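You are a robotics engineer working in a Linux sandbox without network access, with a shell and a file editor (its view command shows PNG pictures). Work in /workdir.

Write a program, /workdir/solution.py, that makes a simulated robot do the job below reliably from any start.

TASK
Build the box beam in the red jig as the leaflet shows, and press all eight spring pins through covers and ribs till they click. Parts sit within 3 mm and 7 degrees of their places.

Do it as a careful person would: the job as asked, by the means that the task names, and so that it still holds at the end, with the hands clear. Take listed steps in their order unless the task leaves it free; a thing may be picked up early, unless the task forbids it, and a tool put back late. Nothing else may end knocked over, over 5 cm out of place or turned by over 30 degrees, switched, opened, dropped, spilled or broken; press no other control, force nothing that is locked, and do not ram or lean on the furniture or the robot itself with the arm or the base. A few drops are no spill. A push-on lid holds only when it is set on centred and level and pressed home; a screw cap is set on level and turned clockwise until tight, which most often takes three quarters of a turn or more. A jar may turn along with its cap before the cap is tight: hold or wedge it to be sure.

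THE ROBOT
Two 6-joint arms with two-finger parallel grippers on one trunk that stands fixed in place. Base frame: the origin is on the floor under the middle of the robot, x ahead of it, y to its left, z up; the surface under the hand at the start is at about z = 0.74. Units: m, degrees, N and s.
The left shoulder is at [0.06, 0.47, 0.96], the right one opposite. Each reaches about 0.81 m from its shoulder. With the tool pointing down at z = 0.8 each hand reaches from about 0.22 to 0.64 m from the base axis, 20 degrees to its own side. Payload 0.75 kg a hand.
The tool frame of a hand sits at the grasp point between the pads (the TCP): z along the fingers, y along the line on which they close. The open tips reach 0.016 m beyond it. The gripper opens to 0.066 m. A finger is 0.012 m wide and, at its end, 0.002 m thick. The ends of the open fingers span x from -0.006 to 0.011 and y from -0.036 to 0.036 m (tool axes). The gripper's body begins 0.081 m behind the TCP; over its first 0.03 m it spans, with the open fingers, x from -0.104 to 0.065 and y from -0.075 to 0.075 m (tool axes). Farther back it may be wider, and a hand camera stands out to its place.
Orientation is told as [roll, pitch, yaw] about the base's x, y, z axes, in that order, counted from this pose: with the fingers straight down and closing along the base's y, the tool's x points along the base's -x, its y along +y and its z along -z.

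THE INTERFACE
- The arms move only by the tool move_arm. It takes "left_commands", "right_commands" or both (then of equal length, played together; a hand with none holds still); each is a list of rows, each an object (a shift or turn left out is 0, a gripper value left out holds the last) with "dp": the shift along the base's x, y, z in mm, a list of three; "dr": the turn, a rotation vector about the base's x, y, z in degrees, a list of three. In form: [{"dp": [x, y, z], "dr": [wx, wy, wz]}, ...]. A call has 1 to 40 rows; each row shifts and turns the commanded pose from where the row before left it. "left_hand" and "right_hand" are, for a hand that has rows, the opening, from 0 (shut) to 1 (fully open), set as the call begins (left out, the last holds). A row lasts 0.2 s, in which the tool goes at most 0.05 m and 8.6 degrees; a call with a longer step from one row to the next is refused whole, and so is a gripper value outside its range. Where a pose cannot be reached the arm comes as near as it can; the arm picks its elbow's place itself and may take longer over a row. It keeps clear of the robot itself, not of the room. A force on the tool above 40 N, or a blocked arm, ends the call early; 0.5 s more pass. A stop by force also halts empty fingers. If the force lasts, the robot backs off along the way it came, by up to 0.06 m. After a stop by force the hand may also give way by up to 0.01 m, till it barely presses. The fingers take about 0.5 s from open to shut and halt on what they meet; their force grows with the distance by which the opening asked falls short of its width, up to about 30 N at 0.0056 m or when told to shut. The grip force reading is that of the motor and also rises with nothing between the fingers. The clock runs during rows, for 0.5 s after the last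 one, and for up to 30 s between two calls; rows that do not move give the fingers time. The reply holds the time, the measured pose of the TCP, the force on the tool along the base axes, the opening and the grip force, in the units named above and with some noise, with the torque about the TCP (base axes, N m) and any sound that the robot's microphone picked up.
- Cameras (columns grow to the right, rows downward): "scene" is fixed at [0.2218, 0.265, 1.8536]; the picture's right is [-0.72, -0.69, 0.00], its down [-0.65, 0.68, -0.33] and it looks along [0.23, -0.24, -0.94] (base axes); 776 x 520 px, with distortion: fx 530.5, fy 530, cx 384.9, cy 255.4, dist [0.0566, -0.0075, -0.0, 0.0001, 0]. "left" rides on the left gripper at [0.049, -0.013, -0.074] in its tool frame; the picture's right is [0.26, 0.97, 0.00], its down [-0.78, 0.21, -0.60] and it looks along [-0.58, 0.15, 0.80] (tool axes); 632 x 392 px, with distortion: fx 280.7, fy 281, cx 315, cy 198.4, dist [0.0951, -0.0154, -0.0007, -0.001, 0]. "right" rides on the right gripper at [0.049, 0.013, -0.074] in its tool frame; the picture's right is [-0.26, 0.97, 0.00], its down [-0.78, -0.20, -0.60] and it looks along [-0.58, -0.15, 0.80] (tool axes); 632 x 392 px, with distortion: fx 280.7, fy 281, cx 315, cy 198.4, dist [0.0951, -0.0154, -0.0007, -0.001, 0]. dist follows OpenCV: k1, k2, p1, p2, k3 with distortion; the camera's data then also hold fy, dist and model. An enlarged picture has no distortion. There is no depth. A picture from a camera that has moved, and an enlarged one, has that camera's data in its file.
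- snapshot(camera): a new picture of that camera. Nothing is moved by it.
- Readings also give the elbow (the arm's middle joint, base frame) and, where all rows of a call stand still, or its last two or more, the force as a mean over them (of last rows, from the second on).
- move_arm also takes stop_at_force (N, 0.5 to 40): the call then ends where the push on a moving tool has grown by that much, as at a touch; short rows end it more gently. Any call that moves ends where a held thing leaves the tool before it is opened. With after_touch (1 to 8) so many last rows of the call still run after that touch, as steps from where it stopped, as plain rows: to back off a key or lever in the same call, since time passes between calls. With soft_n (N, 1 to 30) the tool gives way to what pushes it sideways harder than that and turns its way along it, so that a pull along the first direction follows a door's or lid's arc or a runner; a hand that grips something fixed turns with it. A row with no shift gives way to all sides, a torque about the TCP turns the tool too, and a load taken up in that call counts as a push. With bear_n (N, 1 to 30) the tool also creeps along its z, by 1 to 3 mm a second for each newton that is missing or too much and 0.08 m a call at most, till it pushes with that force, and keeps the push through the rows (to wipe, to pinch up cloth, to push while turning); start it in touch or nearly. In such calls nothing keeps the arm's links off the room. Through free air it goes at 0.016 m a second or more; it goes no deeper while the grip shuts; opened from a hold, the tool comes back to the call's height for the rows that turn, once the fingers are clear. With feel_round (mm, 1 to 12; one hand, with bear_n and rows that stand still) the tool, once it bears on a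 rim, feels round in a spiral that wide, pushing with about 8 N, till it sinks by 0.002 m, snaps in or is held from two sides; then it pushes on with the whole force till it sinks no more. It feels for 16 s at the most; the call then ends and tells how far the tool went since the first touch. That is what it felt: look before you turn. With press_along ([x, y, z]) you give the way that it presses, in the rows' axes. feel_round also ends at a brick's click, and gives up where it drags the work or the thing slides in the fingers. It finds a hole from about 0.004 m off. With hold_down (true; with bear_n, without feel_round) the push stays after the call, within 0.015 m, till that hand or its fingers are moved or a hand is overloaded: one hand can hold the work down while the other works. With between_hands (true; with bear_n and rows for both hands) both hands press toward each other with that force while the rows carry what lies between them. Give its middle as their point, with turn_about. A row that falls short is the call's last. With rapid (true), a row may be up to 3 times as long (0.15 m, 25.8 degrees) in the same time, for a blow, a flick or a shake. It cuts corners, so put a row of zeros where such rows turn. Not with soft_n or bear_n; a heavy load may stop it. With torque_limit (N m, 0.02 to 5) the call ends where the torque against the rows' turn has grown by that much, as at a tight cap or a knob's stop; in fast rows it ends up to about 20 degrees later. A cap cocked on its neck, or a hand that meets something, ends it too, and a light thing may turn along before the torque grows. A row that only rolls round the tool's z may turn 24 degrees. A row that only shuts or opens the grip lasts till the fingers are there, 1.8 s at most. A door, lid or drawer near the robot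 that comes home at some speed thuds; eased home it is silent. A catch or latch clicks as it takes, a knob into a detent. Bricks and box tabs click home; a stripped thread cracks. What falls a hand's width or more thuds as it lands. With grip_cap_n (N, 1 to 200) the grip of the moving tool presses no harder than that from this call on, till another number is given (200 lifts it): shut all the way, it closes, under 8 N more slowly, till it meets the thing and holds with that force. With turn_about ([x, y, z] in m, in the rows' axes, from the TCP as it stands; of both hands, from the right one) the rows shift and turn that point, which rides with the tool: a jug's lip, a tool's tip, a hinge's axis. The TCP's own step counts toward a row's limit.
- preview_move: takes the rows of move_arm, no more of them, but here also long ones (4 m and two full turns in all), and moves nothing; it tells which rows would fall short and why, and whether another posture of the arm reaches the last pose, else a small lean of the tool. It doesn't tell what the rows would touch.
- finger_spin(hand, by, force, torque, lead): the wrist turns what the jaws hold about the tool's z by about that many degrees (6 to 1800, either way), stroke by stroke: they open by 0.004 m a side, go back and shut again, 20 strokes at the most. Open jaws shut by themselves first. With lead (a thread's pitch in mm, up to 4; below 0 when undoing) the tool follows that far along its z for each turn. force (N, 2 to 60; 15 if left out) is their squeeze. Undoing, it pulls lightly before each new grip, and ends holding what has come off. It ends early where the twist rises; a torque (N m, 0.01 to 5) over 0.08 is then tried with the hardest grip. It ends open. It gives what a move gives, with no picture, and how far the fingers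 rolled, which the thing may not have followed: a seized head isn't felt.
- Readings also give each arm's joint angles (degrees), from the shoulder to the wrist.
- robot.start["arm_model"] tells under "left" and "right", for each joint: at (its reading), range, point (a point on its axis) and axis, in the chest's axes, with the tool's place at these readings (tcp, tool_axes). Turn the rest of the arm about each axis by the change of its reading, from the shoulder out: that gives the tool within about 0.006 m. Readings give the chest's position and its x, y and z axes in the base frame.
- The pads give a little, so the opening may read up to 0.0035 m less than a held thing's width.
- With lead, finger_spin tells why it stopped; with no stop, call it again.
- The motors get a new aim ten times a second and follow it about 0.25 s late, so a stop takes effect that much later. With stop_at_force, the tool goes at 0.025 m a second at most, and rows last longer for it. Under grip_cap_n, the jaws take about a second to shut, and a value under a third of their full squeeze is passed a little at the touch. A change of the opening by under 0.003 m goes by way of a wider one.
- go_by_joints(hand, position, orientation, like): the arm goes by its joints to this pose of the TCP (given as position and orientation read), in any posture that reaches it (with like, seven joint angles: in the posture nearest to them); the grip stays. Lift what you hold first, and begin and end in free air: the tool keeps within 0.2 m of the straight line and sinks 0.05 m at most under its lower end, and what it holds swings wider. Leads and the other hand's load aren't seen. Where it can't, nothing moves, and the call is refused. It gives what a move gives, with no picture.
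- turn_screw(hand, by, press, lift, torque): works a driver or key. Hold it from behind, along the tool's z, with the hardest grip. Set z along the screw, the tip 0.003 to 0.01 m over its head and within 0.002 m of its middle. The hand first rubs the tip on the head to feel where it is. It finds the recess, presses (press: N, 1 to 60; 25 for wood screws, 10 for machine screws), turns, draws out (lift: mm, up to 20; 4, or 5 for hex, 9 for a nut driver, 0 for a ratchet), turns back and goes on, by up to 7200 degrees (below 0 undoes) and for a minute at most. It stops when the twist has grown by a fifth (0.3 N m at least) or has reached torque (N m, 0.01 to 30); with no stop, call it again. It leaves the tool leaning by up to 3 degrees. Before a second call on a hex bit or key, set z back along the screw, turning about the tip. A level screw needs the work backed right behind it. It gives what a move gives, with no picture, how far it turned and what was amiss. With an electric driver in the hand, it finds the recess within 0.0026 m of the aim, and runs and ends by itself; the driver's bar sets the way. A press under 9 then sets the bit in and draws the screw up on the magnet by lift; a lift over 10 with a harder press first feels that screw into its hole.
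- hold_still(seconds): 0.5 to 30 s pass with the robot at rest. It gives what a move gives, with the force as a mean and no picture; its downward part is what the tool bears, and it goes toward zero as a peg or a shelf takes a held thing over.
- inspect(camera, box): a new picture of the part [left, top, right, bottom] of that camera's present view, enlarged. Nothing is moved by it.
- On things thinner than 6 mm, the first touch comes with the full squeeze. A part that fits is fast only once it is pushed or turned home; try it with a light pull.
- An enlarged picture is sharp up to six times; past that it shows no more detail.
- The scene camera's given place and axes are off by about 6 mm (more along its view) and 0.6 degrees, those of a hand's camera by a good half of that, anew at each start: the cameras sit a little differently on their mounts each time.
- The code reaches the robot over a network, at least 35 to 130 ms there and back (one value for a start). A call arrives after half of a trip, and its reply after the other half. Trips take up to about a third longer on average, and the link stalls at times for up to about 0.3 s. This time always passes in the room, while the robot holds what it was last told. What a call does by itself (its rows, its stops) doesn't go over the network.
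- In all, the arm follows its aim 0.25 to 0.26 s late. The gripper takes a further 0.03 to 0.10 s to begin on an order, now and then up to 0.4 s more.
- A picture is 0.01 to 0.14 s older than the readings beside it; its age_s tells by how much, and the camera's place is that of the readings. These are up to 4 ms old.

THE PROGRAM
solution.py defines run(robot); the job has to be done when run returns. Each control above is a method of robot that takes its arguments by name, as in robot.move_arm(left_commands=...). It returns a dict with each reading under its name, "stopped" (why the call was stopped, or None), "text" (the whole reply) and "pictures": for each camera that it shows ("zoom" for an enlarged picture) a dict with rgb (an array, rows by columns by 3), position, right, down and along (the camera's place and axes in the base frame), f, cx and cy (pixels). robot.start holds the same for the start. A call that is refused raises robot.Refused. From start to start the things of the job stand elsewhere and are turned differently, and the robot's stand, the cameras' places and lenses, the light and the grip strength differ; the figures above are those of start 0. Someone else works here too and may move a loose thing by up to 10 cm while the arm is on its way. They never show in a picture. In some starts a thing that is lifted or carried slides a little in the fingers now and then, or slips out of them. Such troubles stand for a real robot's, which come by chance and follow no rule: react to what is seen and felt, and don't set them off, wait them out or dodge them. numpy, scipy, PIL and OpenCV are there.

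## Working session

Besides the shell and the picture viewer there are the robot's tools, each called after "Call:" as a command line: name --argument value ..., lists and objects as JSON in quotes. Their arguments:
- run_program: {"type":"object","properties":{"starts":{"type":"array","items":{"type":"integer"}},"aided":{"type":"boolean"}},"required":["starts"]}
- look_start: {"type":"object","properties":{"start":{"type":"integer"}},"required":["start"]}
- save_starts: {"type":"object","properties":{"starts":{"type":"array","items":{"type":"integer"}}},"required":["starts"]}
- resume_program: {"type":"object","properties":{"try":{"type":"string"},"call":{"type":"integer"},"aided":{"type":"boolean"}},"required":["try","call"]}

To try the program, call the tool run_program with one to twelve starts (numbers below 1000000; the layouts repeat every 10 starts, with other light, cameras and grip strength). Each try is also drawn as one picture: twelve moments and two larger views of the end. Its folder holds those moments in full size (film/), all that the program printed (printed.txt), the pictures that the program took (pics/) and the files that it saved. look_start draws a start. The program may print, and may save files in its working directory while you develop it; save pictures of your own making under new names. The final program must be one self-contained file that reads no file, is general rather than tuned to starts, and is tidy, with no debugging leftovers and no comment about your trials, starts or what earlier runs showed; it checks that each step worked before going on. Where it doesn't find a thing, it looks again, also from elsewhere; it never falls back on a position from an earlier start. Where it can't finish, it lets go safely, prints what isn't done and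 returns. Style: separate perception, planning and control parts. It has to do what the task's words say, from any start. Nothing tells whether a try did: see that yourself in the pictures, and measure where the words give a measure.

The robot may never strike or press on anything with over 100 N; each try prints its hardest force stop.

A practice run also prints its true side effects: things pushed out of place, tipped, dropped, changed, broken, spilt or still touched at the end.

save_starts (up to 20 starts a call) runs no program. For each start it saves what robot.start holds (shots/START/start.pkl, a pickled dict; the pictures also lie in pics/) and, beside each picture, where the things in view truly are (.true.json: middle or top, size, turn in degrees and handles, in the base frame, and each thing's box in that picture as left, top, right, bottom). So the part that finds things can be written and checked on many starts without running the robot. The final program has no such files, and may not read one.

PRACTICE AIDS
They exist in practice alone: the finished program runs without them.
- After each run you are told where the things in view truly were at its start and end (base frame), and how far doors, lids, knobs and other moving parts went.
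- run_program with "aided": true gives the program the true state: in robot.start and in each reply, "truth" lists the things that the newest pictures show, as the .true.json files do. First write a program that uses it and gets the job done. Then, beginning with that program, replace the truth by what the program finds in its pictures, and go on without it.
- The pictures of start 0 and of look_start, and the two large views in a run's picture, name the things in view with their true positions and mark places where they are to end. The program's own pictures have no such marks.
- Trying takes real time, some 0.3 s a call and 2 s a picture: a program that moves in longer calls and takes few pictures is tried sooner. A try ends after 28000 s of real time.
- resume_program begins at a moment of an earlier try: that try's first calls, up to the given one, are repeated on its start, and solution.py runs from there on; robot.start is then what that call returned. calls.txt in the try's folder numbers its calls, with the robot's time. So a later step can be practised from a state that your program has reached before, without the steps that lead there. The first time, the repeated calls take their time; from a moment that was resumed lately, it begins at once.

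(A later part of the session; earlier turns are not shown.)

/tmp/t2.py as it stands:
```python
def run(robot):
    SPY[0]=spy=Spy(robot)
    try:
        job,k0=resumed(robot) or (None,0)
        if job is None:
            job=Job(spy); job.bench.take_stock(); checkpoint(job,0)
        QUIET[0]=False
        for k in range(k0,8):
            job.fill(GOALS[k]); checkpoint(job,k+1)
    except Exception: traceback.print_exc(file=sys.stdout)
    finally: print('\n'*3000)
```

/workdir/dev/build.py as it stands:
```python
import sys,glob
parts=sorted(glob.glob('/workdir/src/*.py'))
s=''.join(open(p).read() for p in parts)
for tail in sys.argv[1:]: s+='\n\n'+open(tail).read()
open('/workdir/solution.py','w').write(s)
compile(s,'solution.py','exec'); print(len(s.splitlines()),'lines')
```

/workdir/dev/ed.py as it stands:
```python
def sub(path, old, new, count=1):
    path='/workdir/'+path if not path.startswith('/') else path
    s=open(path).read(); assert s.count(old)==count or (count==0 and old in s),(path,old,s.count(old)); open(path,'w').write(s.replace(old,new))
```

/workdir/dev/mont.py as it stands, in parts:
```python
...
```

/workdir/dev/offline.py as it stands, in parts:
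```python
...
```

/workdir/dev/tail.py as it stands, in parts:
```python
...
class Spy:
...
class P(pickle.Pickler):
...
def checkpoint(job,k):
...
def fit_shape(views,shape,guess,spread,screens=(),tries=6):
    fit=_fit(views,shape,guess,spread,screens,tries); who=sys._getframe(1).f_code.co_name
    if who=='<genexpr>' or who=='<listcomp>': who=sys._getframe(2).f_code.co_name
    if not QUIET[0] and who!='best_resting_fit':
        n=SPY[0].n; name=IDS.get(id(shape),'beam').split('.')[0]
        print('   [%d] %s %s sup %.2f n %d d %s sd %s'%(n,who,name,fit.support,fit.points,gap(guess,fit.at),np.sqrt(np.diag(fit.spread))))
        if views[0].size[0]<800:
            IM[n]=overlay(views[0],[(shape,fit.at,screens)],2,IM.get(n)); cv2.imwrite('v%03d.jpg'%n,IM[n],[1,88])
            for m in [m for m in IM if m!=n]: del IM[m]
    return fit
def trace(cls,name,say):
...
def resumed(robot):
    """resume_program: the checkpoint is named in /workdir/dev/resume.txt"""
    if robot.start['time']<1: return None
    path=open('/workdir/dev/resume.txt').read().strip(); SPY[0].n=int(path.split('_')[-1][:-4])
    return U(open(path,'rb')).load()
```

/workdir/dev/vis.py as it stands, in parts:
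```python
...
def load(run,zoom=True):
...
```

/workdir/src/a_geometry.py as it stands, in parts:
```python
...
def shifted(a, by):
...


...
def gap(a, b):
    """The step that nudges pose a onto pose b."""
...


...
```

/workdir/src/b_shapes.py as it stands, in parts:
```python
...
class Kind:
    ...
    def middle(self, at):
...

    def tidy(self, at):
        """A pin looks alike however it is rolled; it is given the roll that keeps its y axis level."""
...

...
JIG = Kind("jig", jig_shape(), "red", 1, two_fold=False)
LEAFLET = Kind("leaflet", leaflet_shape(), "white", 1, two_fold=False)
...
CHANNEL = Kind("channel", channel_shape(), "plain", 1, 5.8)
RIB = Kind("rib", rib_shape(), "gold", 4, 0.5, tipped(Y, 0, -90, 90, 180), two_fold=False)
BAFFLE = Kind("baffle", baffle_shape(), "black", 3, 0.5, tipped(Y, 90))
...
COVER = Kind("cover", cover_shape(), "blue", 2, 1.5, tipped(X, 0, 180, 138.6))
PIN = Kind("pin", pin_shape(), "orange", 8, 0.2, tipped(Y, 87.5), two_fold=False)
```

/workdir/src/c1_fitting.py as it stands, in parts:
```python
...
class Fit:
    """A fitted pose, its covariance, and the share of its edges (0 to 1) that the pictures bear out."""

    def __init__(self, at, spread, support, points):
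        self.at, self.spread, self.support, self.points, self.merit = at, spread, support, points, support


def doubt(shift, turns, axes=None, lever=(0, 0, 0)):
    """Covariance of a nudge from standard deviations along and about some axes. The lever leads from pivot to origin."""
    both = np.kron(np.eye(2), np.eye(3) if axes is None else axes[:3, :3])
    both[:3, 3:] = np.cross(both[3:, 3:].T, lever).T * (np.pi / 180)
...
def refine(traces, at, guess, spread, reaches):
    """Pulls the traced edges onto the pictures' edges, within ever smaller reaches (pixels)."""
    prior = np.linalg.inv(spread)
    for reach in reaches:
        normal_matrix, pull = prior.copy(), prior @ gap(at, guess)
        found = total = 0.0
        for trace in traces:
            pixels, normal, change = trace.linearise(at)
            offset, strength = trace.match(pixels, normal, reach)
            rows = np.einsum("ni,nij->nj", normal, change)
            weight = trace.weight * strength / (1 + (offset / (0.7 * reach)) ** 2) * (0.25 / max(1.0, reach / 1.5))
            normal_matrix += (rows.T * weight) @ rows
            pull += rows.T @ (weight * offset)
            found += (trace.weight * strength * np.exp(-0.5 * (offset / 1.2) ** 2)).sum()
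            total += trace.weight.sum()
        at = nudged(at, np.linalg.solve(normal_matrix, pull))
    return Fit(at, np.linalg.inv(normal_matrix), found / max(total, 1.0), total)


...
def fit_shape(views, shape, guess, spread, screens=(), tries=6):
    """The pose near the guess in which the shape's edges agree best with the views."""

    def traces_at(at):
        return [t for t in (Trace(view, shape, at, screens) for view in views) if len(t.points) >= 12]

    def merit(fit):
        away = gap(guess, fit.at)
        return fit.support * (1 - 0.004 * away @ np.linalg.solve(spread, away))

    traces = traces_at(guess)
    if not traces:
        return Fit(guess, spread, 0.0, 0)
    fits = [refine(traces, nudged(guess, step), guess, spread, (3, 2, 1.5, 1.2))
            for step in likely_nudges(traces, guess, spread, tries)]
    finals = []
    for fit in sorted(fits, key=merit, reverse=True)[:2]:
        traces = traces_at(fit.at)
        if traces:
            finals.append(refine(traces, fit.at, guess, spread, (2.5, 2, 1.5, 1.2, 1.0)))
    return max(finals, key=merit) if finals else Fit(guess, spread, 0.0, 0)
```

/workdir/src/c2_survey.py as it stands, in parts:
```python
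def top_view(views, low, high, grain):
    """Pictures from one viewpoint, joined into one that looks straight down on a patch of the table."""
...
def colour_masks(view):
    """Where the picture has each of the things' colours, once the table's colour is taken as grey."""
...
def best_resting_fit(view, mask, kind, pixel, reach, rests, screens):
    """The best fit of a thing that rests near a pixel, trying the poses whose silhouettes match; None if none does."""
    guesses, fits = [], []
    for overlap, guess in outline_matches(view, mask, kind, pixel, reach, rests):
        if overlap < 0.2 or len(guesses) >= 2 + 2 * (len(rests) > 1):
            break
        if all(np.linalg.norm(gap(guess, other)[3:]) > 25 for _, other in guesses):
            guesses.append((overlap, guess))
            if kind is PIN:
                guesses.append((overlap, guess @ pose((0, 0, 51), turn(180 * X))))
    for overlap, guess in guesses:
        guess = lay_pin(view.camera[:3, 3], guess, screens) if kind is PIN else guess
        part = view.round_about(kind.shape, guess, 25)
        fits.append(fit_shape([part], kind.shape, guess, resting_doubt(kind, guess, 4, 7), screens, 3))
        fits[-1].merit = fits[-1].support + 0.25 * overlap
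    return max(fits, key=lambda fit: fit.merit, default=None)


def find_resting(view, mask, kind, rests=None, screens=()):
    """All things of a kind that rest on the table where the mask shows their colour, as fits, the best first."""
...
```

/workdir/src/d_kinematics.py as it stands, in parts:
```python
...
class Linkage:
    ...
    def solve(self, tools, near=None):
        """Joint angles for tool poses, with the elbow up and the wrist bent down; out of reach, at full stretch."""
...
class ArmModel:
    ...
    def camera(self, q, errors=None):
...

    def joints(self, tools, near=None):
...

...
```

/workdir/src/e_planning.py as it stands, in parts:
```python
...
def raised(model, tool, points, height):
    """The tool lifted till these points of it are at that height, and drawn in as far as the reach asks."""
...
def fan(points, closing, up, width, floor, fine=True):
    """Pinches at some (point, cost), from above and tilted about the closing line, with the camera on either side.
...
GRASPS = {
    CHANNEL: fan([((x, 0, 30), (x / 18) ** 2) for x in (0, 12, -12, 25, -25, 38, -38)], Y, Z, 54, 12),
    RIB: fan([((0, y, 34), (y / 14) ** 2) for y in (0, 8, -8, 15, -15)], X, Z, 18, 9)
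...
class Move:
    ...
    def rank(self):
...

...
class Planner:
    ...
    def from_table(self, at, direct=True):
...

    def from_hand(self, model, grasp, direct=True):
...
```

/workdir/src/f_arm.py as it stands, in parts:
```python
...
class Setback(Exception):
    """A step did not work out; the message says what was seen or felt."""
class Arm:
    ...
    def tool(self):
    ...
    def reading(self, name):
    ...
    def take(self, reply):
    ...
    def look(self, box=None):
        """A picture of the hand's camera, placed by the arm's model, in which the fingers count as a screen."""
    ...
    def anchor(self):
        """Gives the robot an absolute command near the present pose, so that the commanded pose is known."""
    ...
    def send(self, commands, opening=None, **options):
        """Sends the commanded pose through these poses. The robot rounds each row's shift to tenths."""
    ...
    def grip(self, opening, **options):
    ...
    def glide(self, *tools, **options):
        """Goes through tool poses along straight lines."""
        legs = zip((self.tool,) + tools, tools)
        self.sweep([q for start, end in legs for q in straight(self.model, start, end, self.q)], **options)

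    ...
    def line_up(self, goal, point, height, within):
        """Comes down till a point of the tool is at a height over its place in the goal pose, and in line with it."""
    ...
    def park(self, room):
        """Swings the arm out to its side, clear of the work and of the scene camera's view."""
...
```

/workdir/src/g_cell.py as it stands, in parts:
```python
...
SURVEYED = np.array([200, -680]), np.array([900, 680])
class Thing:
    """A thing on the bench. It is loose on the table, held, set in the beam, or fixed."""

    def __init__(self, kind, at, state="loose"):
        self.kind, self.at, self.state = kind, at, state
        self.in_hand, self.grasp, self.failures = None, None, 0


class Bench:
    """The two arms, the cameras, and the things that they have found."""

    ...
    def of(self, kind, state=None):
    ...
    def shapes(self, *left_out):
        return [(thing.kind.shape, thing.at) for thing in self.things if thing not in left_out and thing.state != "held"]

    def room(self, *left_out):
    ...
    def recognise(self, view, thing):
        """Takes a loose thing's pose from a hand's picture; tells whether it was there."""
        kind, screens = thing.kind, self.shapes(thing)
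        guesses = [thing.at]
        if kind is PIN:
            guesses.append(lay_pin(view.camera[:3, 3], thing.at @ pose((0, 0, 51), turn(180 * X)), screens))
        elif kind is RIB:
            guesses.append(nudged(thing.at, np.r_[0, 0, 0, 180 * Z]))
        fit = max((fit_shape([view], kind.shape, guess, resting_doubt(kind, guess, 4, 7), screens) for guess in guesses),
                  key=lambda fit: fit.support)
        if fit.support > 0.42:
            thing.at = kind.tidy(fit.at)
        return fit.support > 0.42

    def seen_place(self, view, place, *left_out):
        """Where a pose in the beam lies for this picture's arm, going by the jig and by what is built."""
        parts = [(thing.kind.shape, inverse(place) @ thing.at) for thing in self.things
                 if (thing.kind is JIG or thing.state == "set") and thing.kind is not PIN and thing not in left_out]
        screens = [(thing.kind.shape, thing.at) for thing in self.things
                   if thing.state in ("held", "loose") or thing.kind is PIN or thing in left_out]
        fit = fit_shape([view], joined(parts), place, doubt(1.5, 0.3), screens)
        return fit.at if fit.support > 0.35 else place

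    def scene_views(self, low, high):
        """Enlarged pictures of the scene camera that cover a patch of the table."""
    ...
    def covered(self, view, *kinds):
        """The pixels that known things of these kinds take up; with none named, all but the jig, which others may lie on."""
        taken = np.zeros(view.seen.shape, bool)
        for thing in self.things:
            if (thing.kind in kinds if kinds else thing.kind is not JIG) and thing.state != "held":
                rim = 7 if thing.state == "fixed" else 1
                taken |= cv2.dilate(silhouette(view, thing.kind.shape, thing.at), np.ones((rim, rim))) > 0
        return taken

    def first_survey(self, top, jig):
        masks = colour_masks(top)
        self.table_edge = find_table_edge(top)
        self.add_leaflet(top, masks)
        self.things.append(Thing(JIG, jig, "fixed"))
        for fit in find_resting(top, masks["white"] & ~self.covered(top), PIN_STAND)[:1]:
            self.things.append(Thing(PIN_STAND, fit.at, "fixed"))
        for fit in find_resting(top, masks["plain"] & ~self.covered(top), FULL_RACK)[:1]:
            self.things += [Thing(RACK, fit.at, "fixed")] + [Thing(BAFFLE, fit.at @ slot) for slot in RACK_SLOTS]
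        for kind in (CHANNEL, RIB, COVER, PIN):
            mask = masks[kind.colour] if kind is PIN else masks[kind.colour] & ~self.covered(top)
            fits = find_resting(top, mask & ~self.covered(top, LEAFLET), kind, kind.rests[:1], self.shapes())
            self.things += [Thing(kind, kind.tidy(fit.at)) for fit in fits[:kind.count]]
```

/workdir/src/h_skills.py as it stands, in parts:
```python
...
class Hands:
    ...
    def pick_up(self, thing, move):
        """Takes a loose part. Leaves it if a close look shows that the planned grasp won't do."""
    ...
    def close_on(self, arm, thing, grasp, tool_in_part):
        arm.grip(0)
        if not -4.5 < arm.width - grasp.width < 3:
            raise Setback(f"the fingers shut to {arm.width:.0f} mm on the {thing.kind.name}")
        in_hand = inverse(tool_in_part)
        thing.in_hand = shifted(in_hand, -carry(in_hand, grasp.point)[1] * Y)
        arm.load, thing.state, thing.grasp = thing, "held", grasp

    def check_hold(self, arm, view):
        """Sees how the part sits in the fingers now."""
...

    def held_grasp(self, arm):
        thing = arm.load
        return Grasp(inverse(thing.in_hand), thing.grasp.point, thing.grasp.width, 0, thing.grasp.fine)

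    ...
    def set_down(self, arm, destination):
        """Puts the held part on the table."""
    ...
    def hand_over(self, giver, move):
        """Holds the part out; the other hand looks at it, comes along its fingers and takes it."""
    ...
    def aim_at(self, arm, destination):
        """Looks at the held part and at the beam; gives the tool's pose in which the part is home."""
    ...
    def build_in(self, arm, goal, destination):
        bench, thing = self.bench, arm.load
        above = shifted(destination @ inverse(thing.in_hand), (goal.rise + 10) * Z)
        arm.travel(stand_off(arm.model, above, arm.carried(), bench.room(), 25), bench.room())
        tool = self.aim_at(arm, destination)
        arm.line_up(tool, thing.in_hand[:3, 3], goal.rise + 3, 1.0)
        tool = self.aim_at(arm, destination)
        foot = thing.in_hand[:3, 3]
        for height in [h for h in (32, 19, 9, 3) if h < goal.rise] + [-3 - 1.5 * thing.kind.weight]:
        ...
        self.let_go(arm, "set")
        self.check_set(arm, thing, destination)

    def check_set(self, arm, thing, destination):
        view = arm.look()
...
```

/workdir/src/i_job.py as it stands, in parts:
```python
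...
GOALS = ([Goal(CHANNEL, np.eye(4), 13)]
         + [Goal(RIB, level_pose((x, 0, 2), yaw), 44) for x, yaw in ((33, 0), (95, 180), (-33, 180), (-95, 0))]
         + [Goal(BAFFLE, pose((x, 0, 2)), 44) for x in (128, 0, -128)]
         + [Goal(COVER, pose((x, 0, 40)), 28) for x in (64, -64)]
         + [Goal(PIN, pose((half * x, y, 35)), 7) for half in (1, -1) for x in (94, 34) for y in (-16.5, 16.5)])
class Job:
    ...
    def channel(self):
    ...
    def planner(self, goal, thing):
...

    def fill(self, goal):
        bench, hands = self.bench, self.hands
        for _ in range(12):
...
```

View /tmp/m.png

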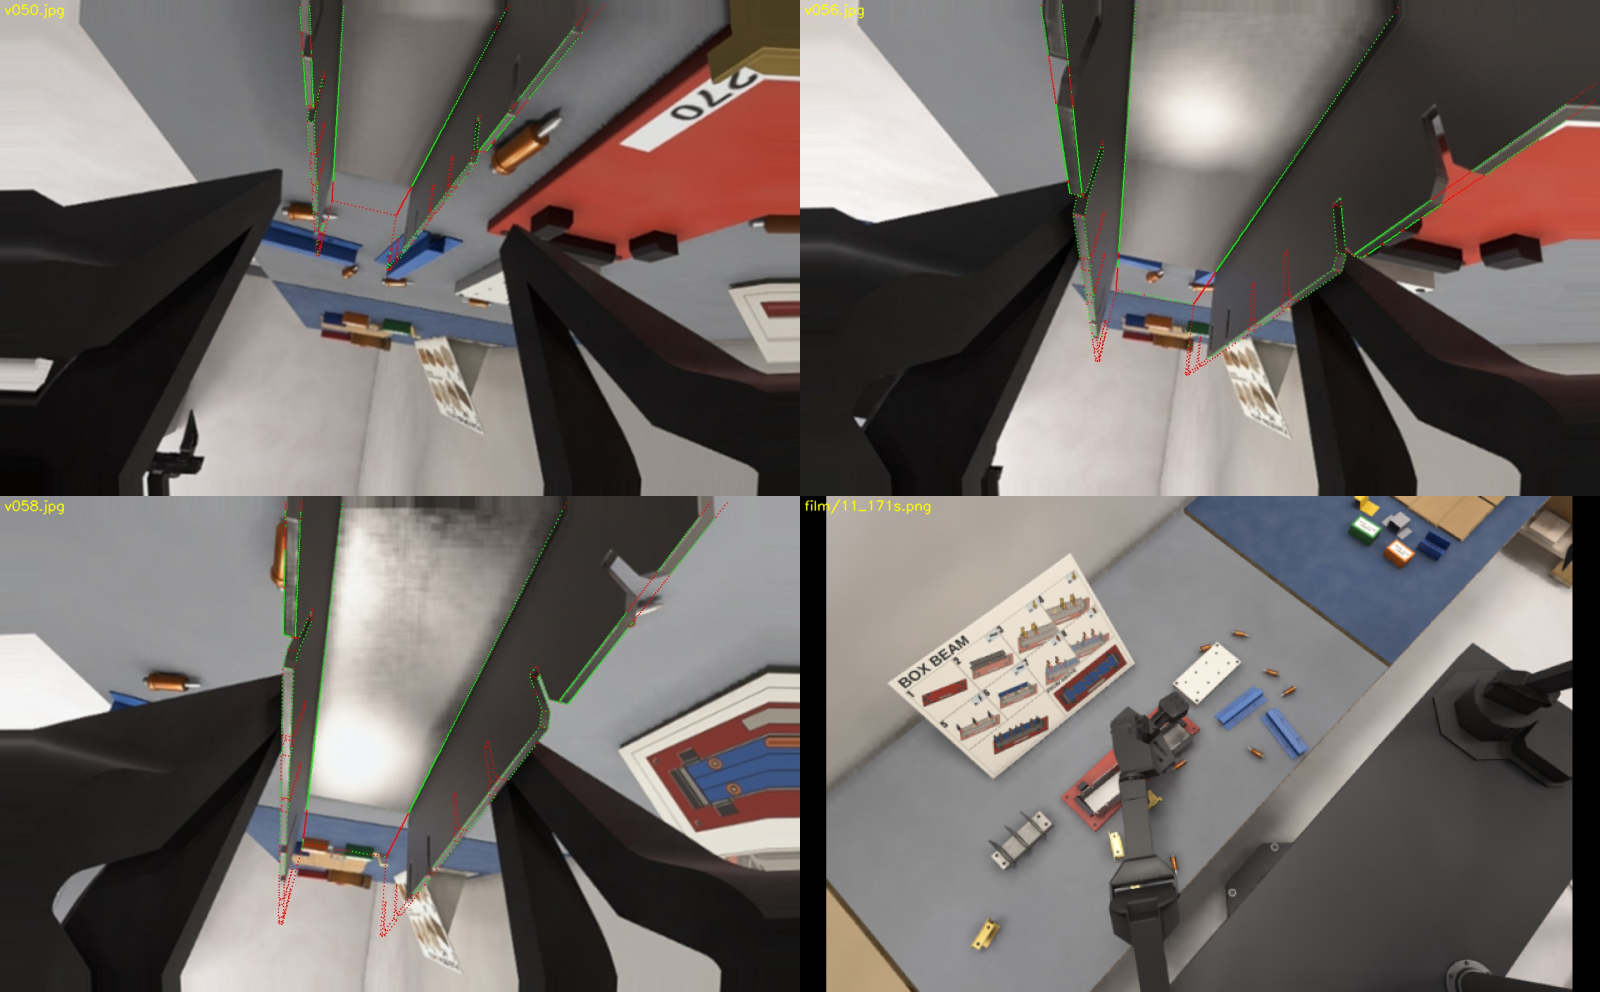

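```bash
cd /workdir && python3 - <<'EOF'
import sys; sys.path.insert(0,'/workdir/dev')
from ed import sub
sub('src/c1_fitting.py','''    """A fitted pose, its covariance, and the share of its edges (0 to 1) that the pictures bear out."""

    def __init__(self, at, spread, support, points):
        self.at, self.spread, self.support, self.points, self.merit = at, spread, support, points, support
''','''    """A fitted pose, its covariance, and the share of its edges (0 to 1) that the pictures bear out.

    Its firmness is that share for the direction of shift that is borne out least.
    """

    def __init__(self, at, spread, support=0.0, firmness=0.0, points=0):
        self.at, self.spread, self.support, self.firmness, self.points = at, spread, support, firmness, points
        self.merit = (2 * support + firmness) / 3
''')
sub('src/c1_fitting.py','''        found = total = 0.0
''','''        found, total = np.zeros((3, 3)), 0.5 * np.eye(3)
''')
sub('src/c1_fitting.py','''            found += (trace.weight * strength * np.exp(-0.5 * (offset / 1.2) ** 2)).sum()
            total += trace.weight.sum()
''','''            shifts = rows[:, :3] / np.maximum(np.linalg.norm(rows[:, :3], axis=1, keepdims=True), 1e-9)
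            found += (shifts.T * trace.weight * strength * np.exp(-0.5 * (offset / 1.2) ** 2)) @ shifts
            total += (shifts.T * trace.weight) @ shifts
''')
sub('src/c1_fitting.py','''    return Fit(at, np.linalg.inv(normal_matrix), found / max(total, 1.0), total)
''','''    support, spare = np.trace(found) / np.trace(total), 0.01 * np.trace(total) * np.eye(3)
    firmness = np.linalg.eigvals(np.linalg.solve(total + spare, found + support * (spare + 0.5 * np.eye(3)))).real.min()
    return Fit(at, np.linalg.inv(normal_matrix), support, firmness, np.trace(total))
''')
sub('src/c1_fitting.py','Fit(guess, spread, 0.0, 0)','Fit(guess, spread)',2)
sub('src/c1_fitting.py','return fit.support * (1 - 0.004','return fit.merit * (1 - 0.004')
sub('src/e_planning.py','for x in (0, 12, -12, 25, -25, 38, -38)], Y, Z, 54, 12)','for x in (0, 10, -10, 18, -18)], Y, Z, 54, 12)')
sub('src/e_planning.py','fan([((x, 0, 30), (x / 18) ** 2)','fan([((x, 0, 30), (x / 10) ** 2)')
sub('src/f_arm.py','''        legs = zip((self.tool,) + tools, tools)
''','''        if np.linalg.norm(gap(tools[-1], self.model.tool(self.model.joints(tools[-1])))) > 3:
            raise Setback(f"the {self.side} arm doesn't reach there")
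        legs = zip((self.tool,) + tools, tools)
''')
sub('dev/tail.py',"sup %.2f n %d d %s sd %s'%(n,who,name,fit.support,fit.points","sup %.2f/%.2f n %d d %s sd %s'%(n,who,name,fit.support,fit.firmness,fit.points")
sub('dev/tail.py',"""        if views[0].size[0]<800:
""","""        v=views[0]; P(open('fits.pkl','ab')).dump((n,who,name,cv2.imencode('.png',v.rgb)[1],v.f,v.middle,v.camera,v.screens,shape,guess,spread,screens,fit.at))
        if views[0].size[0]<800:
""")
EOF
cat > /tmp/f1.py <<'EOF'
import sys; sys.path.insert(0,'/workdir/dev')
from offline import *
import json
def pic(path):
    j=json.load(open(path+'.json')); j['rgb']=cv2.imread(path+'.png')[:,:,::-1].copy(); return j
print(json.load(open('/workdir/runs/019_start0/pics/065_left.json')).keys())
EOF
python3 /tmp/f1.py; cat dev/check_survey.py
```

```text
dict_keys(['position', 'right', 'down', 'along', 'f', 'cx', 'cy', 'fy', 'dist', 'model', 'age_s'])
import sys; sys.path.insert(0,'/workdir/dev')
from offline import *
ims=[]
for k in range(10):
    t0=time.time(); b,top,o=bench(k); t0=time.time()-t0
    errs=[];D=[]
    for t in o['start']['truth']:
        kind=dict(channel=CHANNEL,rib=RIB,plate=BAFFLE,cover=COVER,pin=PIN)[t['name'].split()[-1]]
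        c=1000*np.array(t['centre']); th=min(b.of(kind),key=lambda x:np.linalg.norm(kind.middle(x.at)-c))
        d=kind.middle(th.at)-c
        if kind is PIN: a=angle_between(th.at[:3,2],(turn(t['yaw']*Z)@turn(t['tilt']*X))[:,2])
        else: a=(yaw_of(th.at)-t['yaw']+180/len(kind.twins))%(360/len(kind.twins))-180/len(kind.twins)
        if np.linalg.norm(d[:2])>11 or abs(d[2])>2 or abs(a)>6: errs.append('%s(%.0f,%.0f,%.0f|%.0f)'%(kind.name[:2],*d,a))
    print(k,'%.0fs'%t0,'edge %.0f'%b.table_edge,len(b.things),' '.join(errs))
    pickle.dump(([(t.kind.name,t.at,t.state) for t in b.things],b.table_edge),open(f'/workdir/dev/things{k}.pkl','wb'))
```

```bash
cd /workdir && python3 - <<'EOF'
import sys; sys.path.insert(0,'/workdir/dev')
from ed import sub
sub('src/c2_survey.py','fits[-1].merit = fits[-1].support + 0.25 * overlap','fits[-1].merit += 0.25 * overlap')
sub('src/g_cell.py','''        for kind in (CHANNEL, RIB, COVER, PIN):
            mask = masks[kind.colour] if kind is PIN else masks[kind.colour] & ~self.covered(top)
            fits = find_resting(top, mask & ~self.covered(top, LEAFLET), kind, kind.rests[:1], self.shapes())
            self.things += [Thing(kind, kind.tidy(fit.at)) for fit in fits[:kind.count]]
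''','''        for kind in (CHANNEL, RIB, BAFFLE, COVER, PIN):
            self.things += [Thing(kind, np.eye(4), "lost") for _ in range(kind.count - len(self.of(kind)))]
        self.find_lost(top, masks)

    def find_lost(self, view, masks):
        """Gives the lost things the places at which the picture shows things of their kind."""
        for kind in (CHANNEL, RIB, BAFFLE, COVER, PIN):
            for rests in (kind.rests[:1], kind.rests[1:]):
                if not (rests and self.of(kind, "lost")):
                    continue
                mask = masks[kind.colour] & ~(self.covered(view, LEAFLET, PIN) if kind is PIN else self.covered(view))
                for fit in find_resting(view, mask, kind, rests, self.shapes()):
                    lost = self.of(kind, "lost")
                    if lost and fit.merit > 0.5:
                        thing = min(lost, key=lambda thing: np.linalg.norm(kind.middle(thing.at) - kind.middle(fit.at)))
                        thing.at, thing.state = kind.tidy(fit.at), "loose"

    def survey(self):
        """Finds the loose things anew, but for the baffles, which stand nearly edge-on to the scene camera."""
        for arm in self.arms:
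            arm.park(self.room())
        top = top_view(self.scene_views(*SURVEYED), *SURVEYED, 0.8)
        for thing in self.things:
            if thing.state == "loose" and thing.kind is not BAFFLE:
                thing.state = "lost"
        self.find_lost(top, colour_masks(top))
''')
sub('src/g_cell.py','''if thing not in left_out and thing.state != "held"]''','''if thing not in left_out and thing.lies()]''')
sub('src/g_cell.py','''thing.kind is not JIG) and thing.state != "held":''','''thing.kind is not JIG) and thing.lies():''')
sub('src/g_cell.py','''rim = 7 if thing.state == "fixed" else 1''','''rim = 1 if thing.state == "loose" else 7''')
sub('src/g_cell.py','''It is loose on the table, held, set in the beam, or fixed."""''','''It is loose on the table, held, set in the beam, fixed, or lost."""''')
sub('src/g_cell.py','''        self.in_hand, self.grasp, self.failures = None, None, 0
''','''        self.in_hand, self.grasp, self.failures = None, None, 0

    def lies(self):
        return self.state not in ("held", "lost")
''')
sub('src/g_cell.py','''                  key=lambda fit: fit.support)
        if fit.support > 0.42:
            thing.at = kind.tidy(fit.at)
        return fit.support > 0.42
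''','''                  key=lambda fit: fit.merit)
        if fit.holds():
            thing.at = kind.tidy(fit.at)
        return fit.holds()
''')
sub('src/g_cell.py','''        screens = [(thing.kind.shape, thing.at) for thing in self.things
                   if thing.state in ("held", "loose") or thing.kind is PIN or thing in left_out]
''','''        screens = [(thing.kind.shape, thing.at) for thing in self.things
                   if thing.state in ("held", "loose") or thing.state == "set" and thing.kind is PIN or thing in left_out]
''')
sub('src/g_cell.py','return fit.at if fit.support > 0.35 else place','return fit.at if fit.holds() else place')
sub('src/c1_fitting.py','''        self.merit = (2 * support + firmness) / 3
''','''        self.merit = (2 * support + firmness) / 3

    def holds(self):
        return self.support > 0.4 and self.firmness > 0.3
''')
sub('src/h_skills.py','''            if fit.support > 0.42:
''','''            if fit.holds():
''')
sub('src/h_skills.py','''        arm.grip(0)
        if not -4.5 < arm.width - grasp.width < 3:
            raise Setback(f"the fingers shut to {arm.width:.0f} mm on the {thing.kind.name}")
''','''        opening = arm.opening
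        arm.grip(0)
        width = arm.width
        if not -4 < width - grasp.width < 3:
            arm.grip(opening)
            raise Setback(f"the fingers shut to {width:.0f} mm on the {thing.kind.name}")
''')
sub('src/h_skills.py','''    def held_grasp(self''','''    def back_off(self, arm):
        """After a setback: lifts the hand clear and sees whether it still holds its part."""
        if arm.astray:
            arm.send([shifted(arm.command, 45 * Z)])
            arm.anchor()
        else:
            arm.glide(raised(arm.model, arm.tool, np.zeros((1, 3)), arm.tool[2, 3] + 40))
        if arm.load:
            try:
                self.check_hold(arm, arm.look())
            except Setback:
                arm.load.state, arm.load = "lost", None

    def held_grasp(self''')
s=open('/workdir/src/i_job.py').read()
s=s[:s.index('    def fill(self')]+'''    def advance(self, goal):
        """Takes the next step toward a goal; tells whether that filled it."""
        bench, hands = self.bench, self.hands
        arm = next((arm for arm in bench.arms if arm.load), None)
        if arm is None:
            moves = [(self.planner(goal, thing).from_table(thing.at), thing) for thing in bench.of(goal.kind, "loose")]
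            move, thing = min(((move, thing) for move, thing in moves if move), key=lambda pair: pair[0].rank())
            hands.pick_up(thing, move)
            return False
        move = self.planner(goal, arm.load).from_hand(arm.model, hands.held_grasp(arm))
        if move.final:
            return hands.build_in(arm, goal, move.destination)
        if move.taker:
            hands.hand_over(arm, move)
        else:
            hands.set_down(arm, move.destination)
        return False

    def recover(self):
        for arm in self.bench.arms:
            if not arm.parked:
                self.hands.back_off(arm)
        if not any(arm.load for arm in self.bench.arms):
            self.bench.survey()

    def fill(self, goal):
        for _ in range(12):
            try:
                if self.advance(goal):
                    return True
            except Setback as setback:
                print(setback)
                self.recover()
        return False
'''
open('/workdir/src/i_job.py','w').write(s)
sub('src/h_skills.py','''        tool = self.aim_at(arm, destination)
        arm.line_up(''','''        before, tool = thing.in_hand, self.aim_at(arm, destination)
        if np.linalg.norm(gap(before, thing.in_hand)) > 4:
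            return False
        arm.line_up(''')
sub('src/h_skills.py','''        self.check_set(arm, thing, destination)
''','''        self.check_set(arm, thing, destination)
        return True
''')
sub('/tmp/t2.py',"job.fill(GOALS[k]); checkpoint(job,k+1)","assert job.fill(GOALS[k]); checkpoint(job,k+1)")
open('/workdir/dev/tail.py','a').write('''trace(Bench,'survey',lambda s,r:'SURVEY '+' '.join('%s%s%s'%(t.kind.name[:3],t.kind.middle(t.at).round().astype(int),'LOST' if t.state=='lost' else '') for t in s.things if t.state in('loose','lost')))
''')
EOF
python3 dev/check_survey.py; python3 dev/build.py dev/tail.py /tmp/t2.py
```

```text
0 3s edge 289 22 pi(162,5,1|143)
1 2s edge 236 22 pi(14,-95,1|112)
2 4s edge 235 22 
3 3s edge 236 22 pi(-91,6,1|153)
4 3s edge 241 22 pi(19,-58,3|127) pi(7,54,3|61)
5 3s edge 240 22 
6 3s edge 281 22 
7 3s edge 286 22 pi(-23,-90,-2|99) pi(7,-0,0|174) pi(8,0,-2|14)
8 3s edge 287 22 pi(0,0,-2|8) pi(1,-0,-2|14)
9 4s edge 283 22 
2010 lines
```

```bash
cd /workdir && cat > /tmp/f2.py <<'EOF'
import sys; sys.path.insert(0,'/workdir/dev')
import vis
from offline import *
fr=vis.find_resting
def f(view,mask,kind,rests=None,screens=()):
    r=fr(view,mask,kind,rests,screens)
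    if kind in(PIN,RIB,COVER,CHANNEL): print('  ',kind.name,' '.join('%.2f(%.2f/%.2f)'%(x.merit,x.support,x.firmness) for x in r))
    return r
vis.find_resting=f
for k in (0,1,3,4,7): print(k); bench(k)
EOF
python3 /tmp/f2.py
```

```text
0
   channel 0.81(0.62/0.55) 0.34(0.30/0.06)
   rib 0.91(0.68/0.66) 0.90(0.68/0.65) 0.89(0.68/0.64) 0.81(0.61/0.58)
   cover 0.94(0.72/0.68) 0.91(0.71/0.62)
   pin 0.70(0.59/0.48) 0.65(0.51/0.47) 0.64(0.56/0.39) 0.63(0.52/0.41) 0.63(0.49/0.42) 0.62(0.52/0.36) 0.61(0.47/0.44) 0.46(0.37/0.23)
1
   channel 0.85(0.65/0.62)
   rib 0.91(0.70/0.68) 0.83(0.62/0.60) 0.79(0.57/0.56) 0.74(0.52/0.49)
   cover 0.98(0.79/0.69) 0.93(0.75/0.66) 0.45(0.31/0.25)
   pin 0.67(0.55/0.45) 0.66(0.54/0.46) 0.63(0.53/0.38) 0.63(0.53/0.39) 0.62(0.51/0.35) 0.58(0.52/0.26) 0.52(0.39/0.32) 0.49(0.42/0.22)
3
   channel 0.62(0.55/0.48)
   rib 0.96(0.74/0.73) 0.79(0.60/0.57) 0.76(0.55/0.51) 0.72(0.52/0.49)
   cover 0.96(0.75/0.66) 0.95(0.73/0.72) 0.39(0.31/0.27)
   pin 0.79(0.65/0.60) 0.70(0.54/0.52) 0.69(0.52/0.51) 0.68(0.52/0.42) 0.65(0.49/0.48) 0.63(0.45/0.42) 0.57(0.43/0.42)
4
   channel 0.87(0.65/0.63) 0.38(0.38/0.06)
   rib 0.91(0.69/0.65) 0.88(0.66/0.63) 0.86(0.65/0.62) 0.73(0.52/0.49)
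   cover 0.90(0.69/0.65) 0.88(0.69/0.63) 0.58(0.49/0.43) 0.36(0.37/0.05) 0.36(0.35/0.05) 0.35(0.34/0.06) 0.35(0.35/0.04)
   pin 0.69(0.56/0.53) 0.65(0.54/0.44) 0.60(0.47/0.40) 0.59(0.49/0.41) 0.59(0.52/0.34) 0.52(0.43/0.28) 0.48(0.38/0.25) 0.48(0.38/0.27)
7
   channel 0.85(0.64/0.56)
   rib 0.85(0.65/0.62) 0.85(0.63/0.61) 0.82(0.60/0.59) 0.76(0.55/0.53)
   cover 0.96(0.75/0.69) 0.96(0.74/0.70)
   pin 0.73(0.64/0.47) 0.64(0.59/0.34) 0.59(0.47/0.37) 0.59(0.50/0.35) 0.58(0.46/0.44) 0.57(0.50/0.31) 0.54(0.47/0.27) 0.49(0.41/0.24)
```

```bash
cd /workdir && python3 - <<'EOF'
import sys; sys.path.insert(0,'/workdir/dev')
from ed import sub
sub('src/g_cell.py','if lost and fit.merit > 0.5:','if lost and fit.merit > (0.38 if kind is PIN else 0.52):')
EOF
python3 dev/check_survey.py; python3 dev/build.py dev/tail.py /tmp/t2.py; echo /workdir/runs/019_start0/ck_47.pkl > dev/resume.txt
cat > dev/show.sh <<'EOF'
#!/bin/bash
# show.sh [run prefix]: printed output of the newest (or given) run
cd /workdir/runs; d=${1:-$(ls -d [0-9]* | tail -1)}; for x in $d*; do echo "## $x"; grep -v '^$' $x/printed.txt | sed 's/  */ /g; s/\[ /[/g; s/ sd \[.*//' ; done
EOF
chmod +x dev/show.sh
```

```text
0 3s edge 289 22 pi(3,1,1|174)
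1 2s edge 236 22 pi(2,-4,0|16)
2 4s edge 235 22 
3 3s edge 236 22 pi(-91,6,1|153)
4 3s edge 241 22 pi(3,-7,1|17)
5 4s edge 240 22 
6 4s edge 281 22 
7 3s edge 286 22 pi(7,-0,0|174) pi(8,0,-2|14)
8 3s edge 287 22 pi(0,0,-2|8) pi(1,-0,-2|14)
9 4s edge 283 22 
2010 lines
```

Call:
resume_program --try "019_start0" --call 47

```text
start 0: the program ran to its end; ended at 194 s after 33 calls; force stops 1, the hardest at 40 N; side effects: beam channel is still touched; picture: runs/020_start0/film.png
truly, at the start (base frame, m): notched channel middle [0.418, 0.064, 0.763], turned -90.0 degrees; flanged rib middle [0.489, 0.151, 0.759], turned -4.0 degrees; flanged rib middle [0.442, 0.263, 0.759], turned -121.0 degrees; flanged rib middle [0.501, 0.557, 0.759], turned -164.0 degrees; flanged rib middle [0.336, 0.299, 0.759], turned 74.0 degrees; baffle plate middle [0.595, 0.43, 0.779], turned -90.0 degrees; baffle plate middle [0.595, 0.39, 0.779], turned -90.0 degrees; baffle plate middle [0.595, 0.35, 0.779], turned -90.0 degrees; hat cover middle [0.352, -0.183, 0.748], turned -13.0 degrees; hat cover middle [0.468, -0.162, 0.748], turned -97.0 degrees; spring pin middle [0.413, -0.269, 0.746], turned -16.0 degrees; spring pin middle [0.327, 0.208, 0.746], turned 57.0 degrees; spring pin middle [0.601, -0.31, 0.746], turned 121.0 degrees; spring pin middle [0.369, -0.1, 0.746], turned -81.0 degrees; spring pin middle [0.478, -0.28, 0.746], turned -67.0 degrees; spring pin middle [0.474, 0.043, 0.746], turned 170.0 degrees
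truly, at the end (base frame, m): notched channel middle [0.555, 0.111, 0.778], turned -90.0 degrees; flanged rib middle [0.489, 0.151, 0.759], turned -4.0 degrees; flanged rib middle [0.442, 0.263, 0.759], turned -121.0 degrees; flanged rib middle [0.501, 0.557, 0.759], turned -164.0 degrees; flanged rib middle [0.336, 0.299, 0.759], turned 74.0 degrees; baffle plate middle [0.595, 0.43, 0.779], turned -90.0 degrees; baffle plate middle [0.595, 0.39, 0.779], turned -90.0 degrees; baffle plate middle [0.595, 0.35, 0.779], turned -90.0 degrees; hat cover middle [0.352, -0.183, 0.748], turned -13.0 degrees; hat cover middle [0.468, -0.162, 0.748], turned -97.0 degrees; spring pin middle [0.413, -0.269, 0.746], turned -16.0 degrees; spring pin middle [0.327, 0.208, 0.746], turned 57.0 degrees; spring pin middle [0.601, -0.31, 0.746], turned 121.0 degrees; spring pin middle [0.369, -0.1, 0.746], turned -81.0 degrees; spring pin middle [0.478, -0.28, 0.746], turned -67.0 degrees; spring pin middle [0.474, 0.043, 0.746], turned 170.0 degrees
```

```bash
/workdir/dev/show.sh
```

```text
## 020_start0
PICK channel [422. 64. 762.] by left t37L o66.0 w54 sk0 cost 0.1 final True
 [50] recognise CHANNEL sup 0.44/0.25 n 325 d [-7.28 -5.98 -0.3 -0.27 0.25 -0.27]
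the channel is not where it was
 [51] glide off [-0.2 0.7 -0.1 -0. -0. -0.3]
SURVEY baf[599 351 779] baf[599 391 779] baf[598 431 780] cha[416 107 763] rib[446 263 759] rib[340 298 759] rib[504 558 759] rib[493 151 759] cov[473 -161 748] cov[358 -182 748] pin[639 -222 746] pin[330 208 747] pin[419 -267 746] pin[636 48 746] pin[605 -307 746] pin[374 -99 747] pin[482 -277 747] pin[478 44 746]
PICK channel [416. 107. 763.] by left t37L o66.0 w54 sk0 cost 0.1 final True
 [64] recognise CHANNEL sup 0.60/0.45 n 340 d [-0.47 0.04 -0.32 -0.28 0.27 -0.14]
 [65] glide off [0.6 0.7 -0.4 0.1 0. 0.3]
 [66] step h4.0 off [1.4 -0.06 5.34] rot [0. -0. 0.3] F [-5. 3.9 5. ]
 [67] step h0.0 off [0.88 0.33 0.21] rot [-0.2 -0.6 0.3] F [1.4 0.1 3.7]
 [68] grip 0 -> 53.6 force 30.0
 [69] glide off [-1.1 0. -2.9 0.3 0. -0.3]
 [70] check_hold CHANNEL sup 0.63/0.58 n 551 d [-0.25 -0.33 1.25 0.03 0.57 -0.1 ]
BUILD IN channel [0. 0. 0.] by left t37L bend 49
 [72] check_hold CHANNEL sup 0.59/0.58 n 551 d [0.14 0.05 0.05 0.22 -0.07 -0.1 ]
 [72] seen_place beam sup 0.00/0.00 n 0 d [0. 0. 0. 0. 0. 0.]
 [73] glide off [-2.1 -1.1 -0.7 0.2 -0.1 -0.3]
 [74] step h20.0 off [-1.06 -1.68 19.39] rot [0.2 0.1 -0.5] F [-15.6 7. -2.1]
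 [75] step h16.0 off [-0.1 0.09 16.37] rot [0.3 0.2 -0.3] F [-15.4 6.4 -1. ]
 [76] check_hold CHANNEL sup 0.60/0.59 n 552 d [-0.08 -0.14 -0.05 -0.19 0.06 0.13]
 [76] seen_place beam sup 0.00/0.00 n 0 d [0. 0. 0. 0. 0. 0.]
 [77] step h9.0 off [0.99 0.61 8.68] rot [0.2 0.5 -0.3] F [-16.7 7.6 0.6]
 [78] step h3.0 off [1.08 -0.67 5.2 ] rot [-0.2 0.1 0.1] F [-1. 1.9 1.9]
 [79] step h-11.7 off [1.31 -0.94 3.3 ] rot [-0.8 0.5 -0.3] F [-27. 17.2 18.5]
the channel is held up 3 mm over its place
 [80] move_arm: stops so far: 1, the hardest at 40 N / stopped in row 4 (left hand): the force on the tool passed its limit at 40 N (the readings are from after the stop); the commanded pose is now the measured one
Traceback (most recent call last):
 File "solution.py", line 1916, in fill
 if self.advance(goal):
 ~~~~~~~~~~~~^^^^^^
 File "solution.py", line 1899, in advance
 return hands.build_in(arm, goal, move.destination)
 ~~~~~~~~~~~~~~^^^^^^^^^^^^^^^^^^^^^^^^^^^^^
 File "solution.py", line 1982, in g
 print(say(s,*a,**k)); return f(s,*a,**k)
 ~^^^^^^^^^^
 File "solution.py", line 1846, in build_in
 raise Setback(f"the {thing.kind.name} is held up {-arm.miss(tool, foot)[2]:.0f} mm over its place")
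<run_path>.Setback: the channel is held up 3 mm over its place
During handling of the above exception, another exception occurred:
Traceback (most recent call last):
 File "solution.py", line 2008, in run
 assert job.fill(GOALS[k]); checkpoint(job,k+1)
 ~~~~~~~~^^^^^^^^^^
 File "solution.py", line 1920, in fill
 self.recover()
 ~~~~~~~~~~~~^^
 File "solution.py", line 1909, in recover
 self.hands.back_off(arm)
 ~~~~~~~~~~~~~~~~~~~^^^^^
 File "solution.py", line 1771, in back_off
 arm.glide(raised(arm.model, arm.tool, np.zeros((1, 3)), arm.tool[2, 3] + 40))
 ~~~~~~~~~^^^^^^^^^^^^^^^^^^^^^^^^^^^^^^^^^^^^^^^^^^^^^^^^^^^^^^^^^^^^^^^^^^^^
 File "solution.py", line 1975, in g
 r=f(s,*a,**k)
 File "solution.py", line 1455, in glide
 self.sweep([q for start, end in legs for q in straight(self.model, start, end, self.q)], **options)
 ~~~~~~~~~~^^^^^^^^^^^^^^^^^^^^^^^^^^^^^^^^^^^^^^^^^^^^^^^^^^^^^^^^^^^^^^^^^^^^^^^^^^^^^^^^^^^^^^^^^
 File "solution.py", line 1497, in sweep
 self.send([self.linkage.tool(np.clip(aim, *self.linkage.limits.T)) for aim in aims[1:] + aims[-1:]], **options)
 ~~~~~~~~~^^^^^^^^^^^^^^^^^^^^^^^^^^^^^^^^^^^^^^^^^^^^^^^^^^^^^^^^^^^^^^^^^^^^^^^^^^^^^^^^^^^^^^^^^^^^^^^^^^^^^^
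 File "solution.py", line 1433, in send
 raise Setback(f"the {self.side} arm's move ended early: {trouble}")
<run_path>.Setback: the left arm's move ended early: stopped in row 4 (left hand): the force on the tool passed its limit at 40 N (the readings are from after the stop); the commanded pose is now the measured one
```

```bash
cd /workdir/runs/020_start0 && ls . film && tail -8 calls.txt
```

```text
.:
calls.txt
film
film.png
fits.pkl
pics
printed.txt
solution.py
v050.jpg
v064.jpg
v070.jpg
v072.jpg
v076.jpg

film:
00_0s.png
01_20s.png
02_29s.png
03_48s.png
04_65s.png
05_87s.png
06_94s.png
07_109s.png
08_137s.png
09_161s.png
10_172s.png
11_194s.png
73 187.2 s move_arm
74 188.2 s move_arm
75 189.1 s move_arm
76 189.1 s snapshot
77 190.4 s move_arm
78 191.3 s move_arm
79 192.7 s move_arm
80 193.9 s move_arm
```

View /workdir/runs/020_start0/film.png

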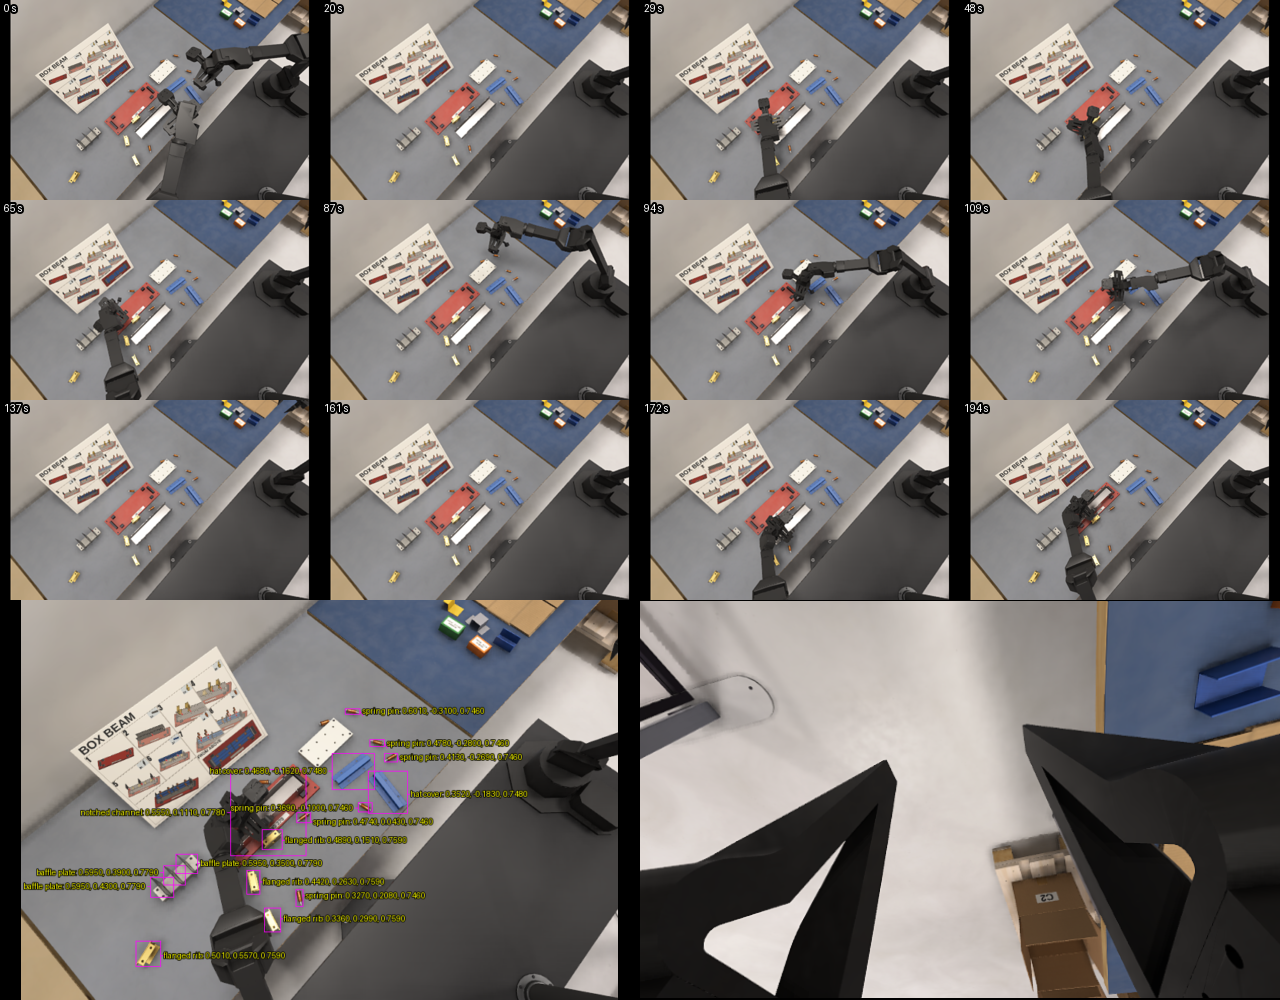

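```bash
cd /workdir && cat > /tmp/t3.py <<'EOF'
def run(robot):
    SPY[0]=spy=Spy(robot)
    try:
        job,k0=resumed(robot); QUIET[0]=False; spy.n=79
        b=job.bench; h=job.hands; th=b.of(CHANNEL)[0]; arm=b.arms[0]
        for a in b.arms: a.take(robot.start)
        print(robot.start['text'][:900])
        dest=job.channel(); print('tool',arm.tool[:3,3])
        r=spy.move_arm(left_commands=[{'dp':[0,0,0]}],left_hand=1.0); arm.take(r); print('tool after opening',arm.tool[:3,3],arm.reading('ft_force'))
        r=spy.move_arm(left_commands=[{'dp':[0,0,20]}]*3); arm.take(r); print('tool',arm.tool[:3,3],arm.reading('ft_force'))
        th.at=dest; th.state='set'
        h.check_set(arm,th,dest)
    except Exception: traceback.print_exc(file=sys.stdout)
    finally: print('\n'*3000)
EOF
python3 dev/build.py dev/tail.py /tmp/t3.py
```

```text
2013 lines
```

Call:
resume_program --try "020_start0" --call 79

```text
start 0: the program ran to its end; ended at 191 s after 3 calls; force stops 0; side effects: none; picture: runs/021_start0/film.png
truly, at the start (base frame, m): notched channel middle [0.418, 0.064, 0.763], turned -90.0 degrees; flanged rib middle [0.489, 0.151, 0.759], turned -4.0 degrees; flanged rib middle [0.442, 0.263, 0.759], turned -121.0 degrees; flanged rib middle [0.501, 0.557, 0.759], turned -164.0 degrees; flanged rib middle [0.336, 0.299, 0.759], turned 74.0 degrees; baffle plate middle [0.595, 0.43, 0.779], turned -90.0 degrees; baffle plate middle [0.595, 0.39, 0.779], turned -90.0 degrees; baffle plate middle [0.595, 0.35, 0.779], turned -90.0 degrees; hat cover middle [0.352, -0.183, 0.748], turned -13.0 degrees; hat cover middle [0.468, -0.162, 0.748], turned -97.0 degrees; spring pin middle [0.413, -0.269, 0.746], turned -16.0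 degrees; spring pin middle [0.327, 0.208, 0.746], turned 57.0 degrees; spring pin middle [0.601, -0.31, 0.746], turned 121.0 degrees; spring pin middle [0.369, -0.1, 0.746], turned -81.0 degrees; spring pin middle [0.478, -0.28, 0.746], turned -67.0 degrees; spring pin middle [0.474, 0.043, 0.746], turned 170.0 degrees
truly, at the end (base frame, m): notched channel middle [0.417, 0.108, 0.763], turned -91.0 degrees; flanged rib middle [0.442, 0.263, 0.759], turned -121.0 degrees; flanged rib middle [0.501, 0.557, 0.759], turned -164.0 degrees; baffle plate middle [0.595, 0.43, 0.779], turned -90.0 degrees; baffle plate middle [0.595, 0.39, 0.779], turned -90.0 degrees; baffle plate middle [0.595, 0.35, 0.779], turned -90.0 degrees; hat cover middle [0.352, -0.183, 0.748], turned -13.0 degrees; hat cover middle [0.468, -0.162, 0.748], turned -97.0 degrees; spring pin middle [0.413, -0.269, 0.746], turned -16.0 degrees; spring pin middle [0.327, 0.208, 0.746], turned 57.0 degrees; spring pin middle [0.601, -0.31, 0.746], turned 121.0 degrees; spring pin middle [0.369, -0.1, 0.746], turned -81.0 degrees; spring pin middle [0.478, -0.28, 0.746], turned -67.0 degrees; spring pin middle [0.474, 0.043, 0.746], turned 170.0 degrees; spring pin middle [0.635, -0.224, 0.746], turned 155.0 degrees; spring pin middle [0.633, 0.047, 0.746], turned -48.0 degrees
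```

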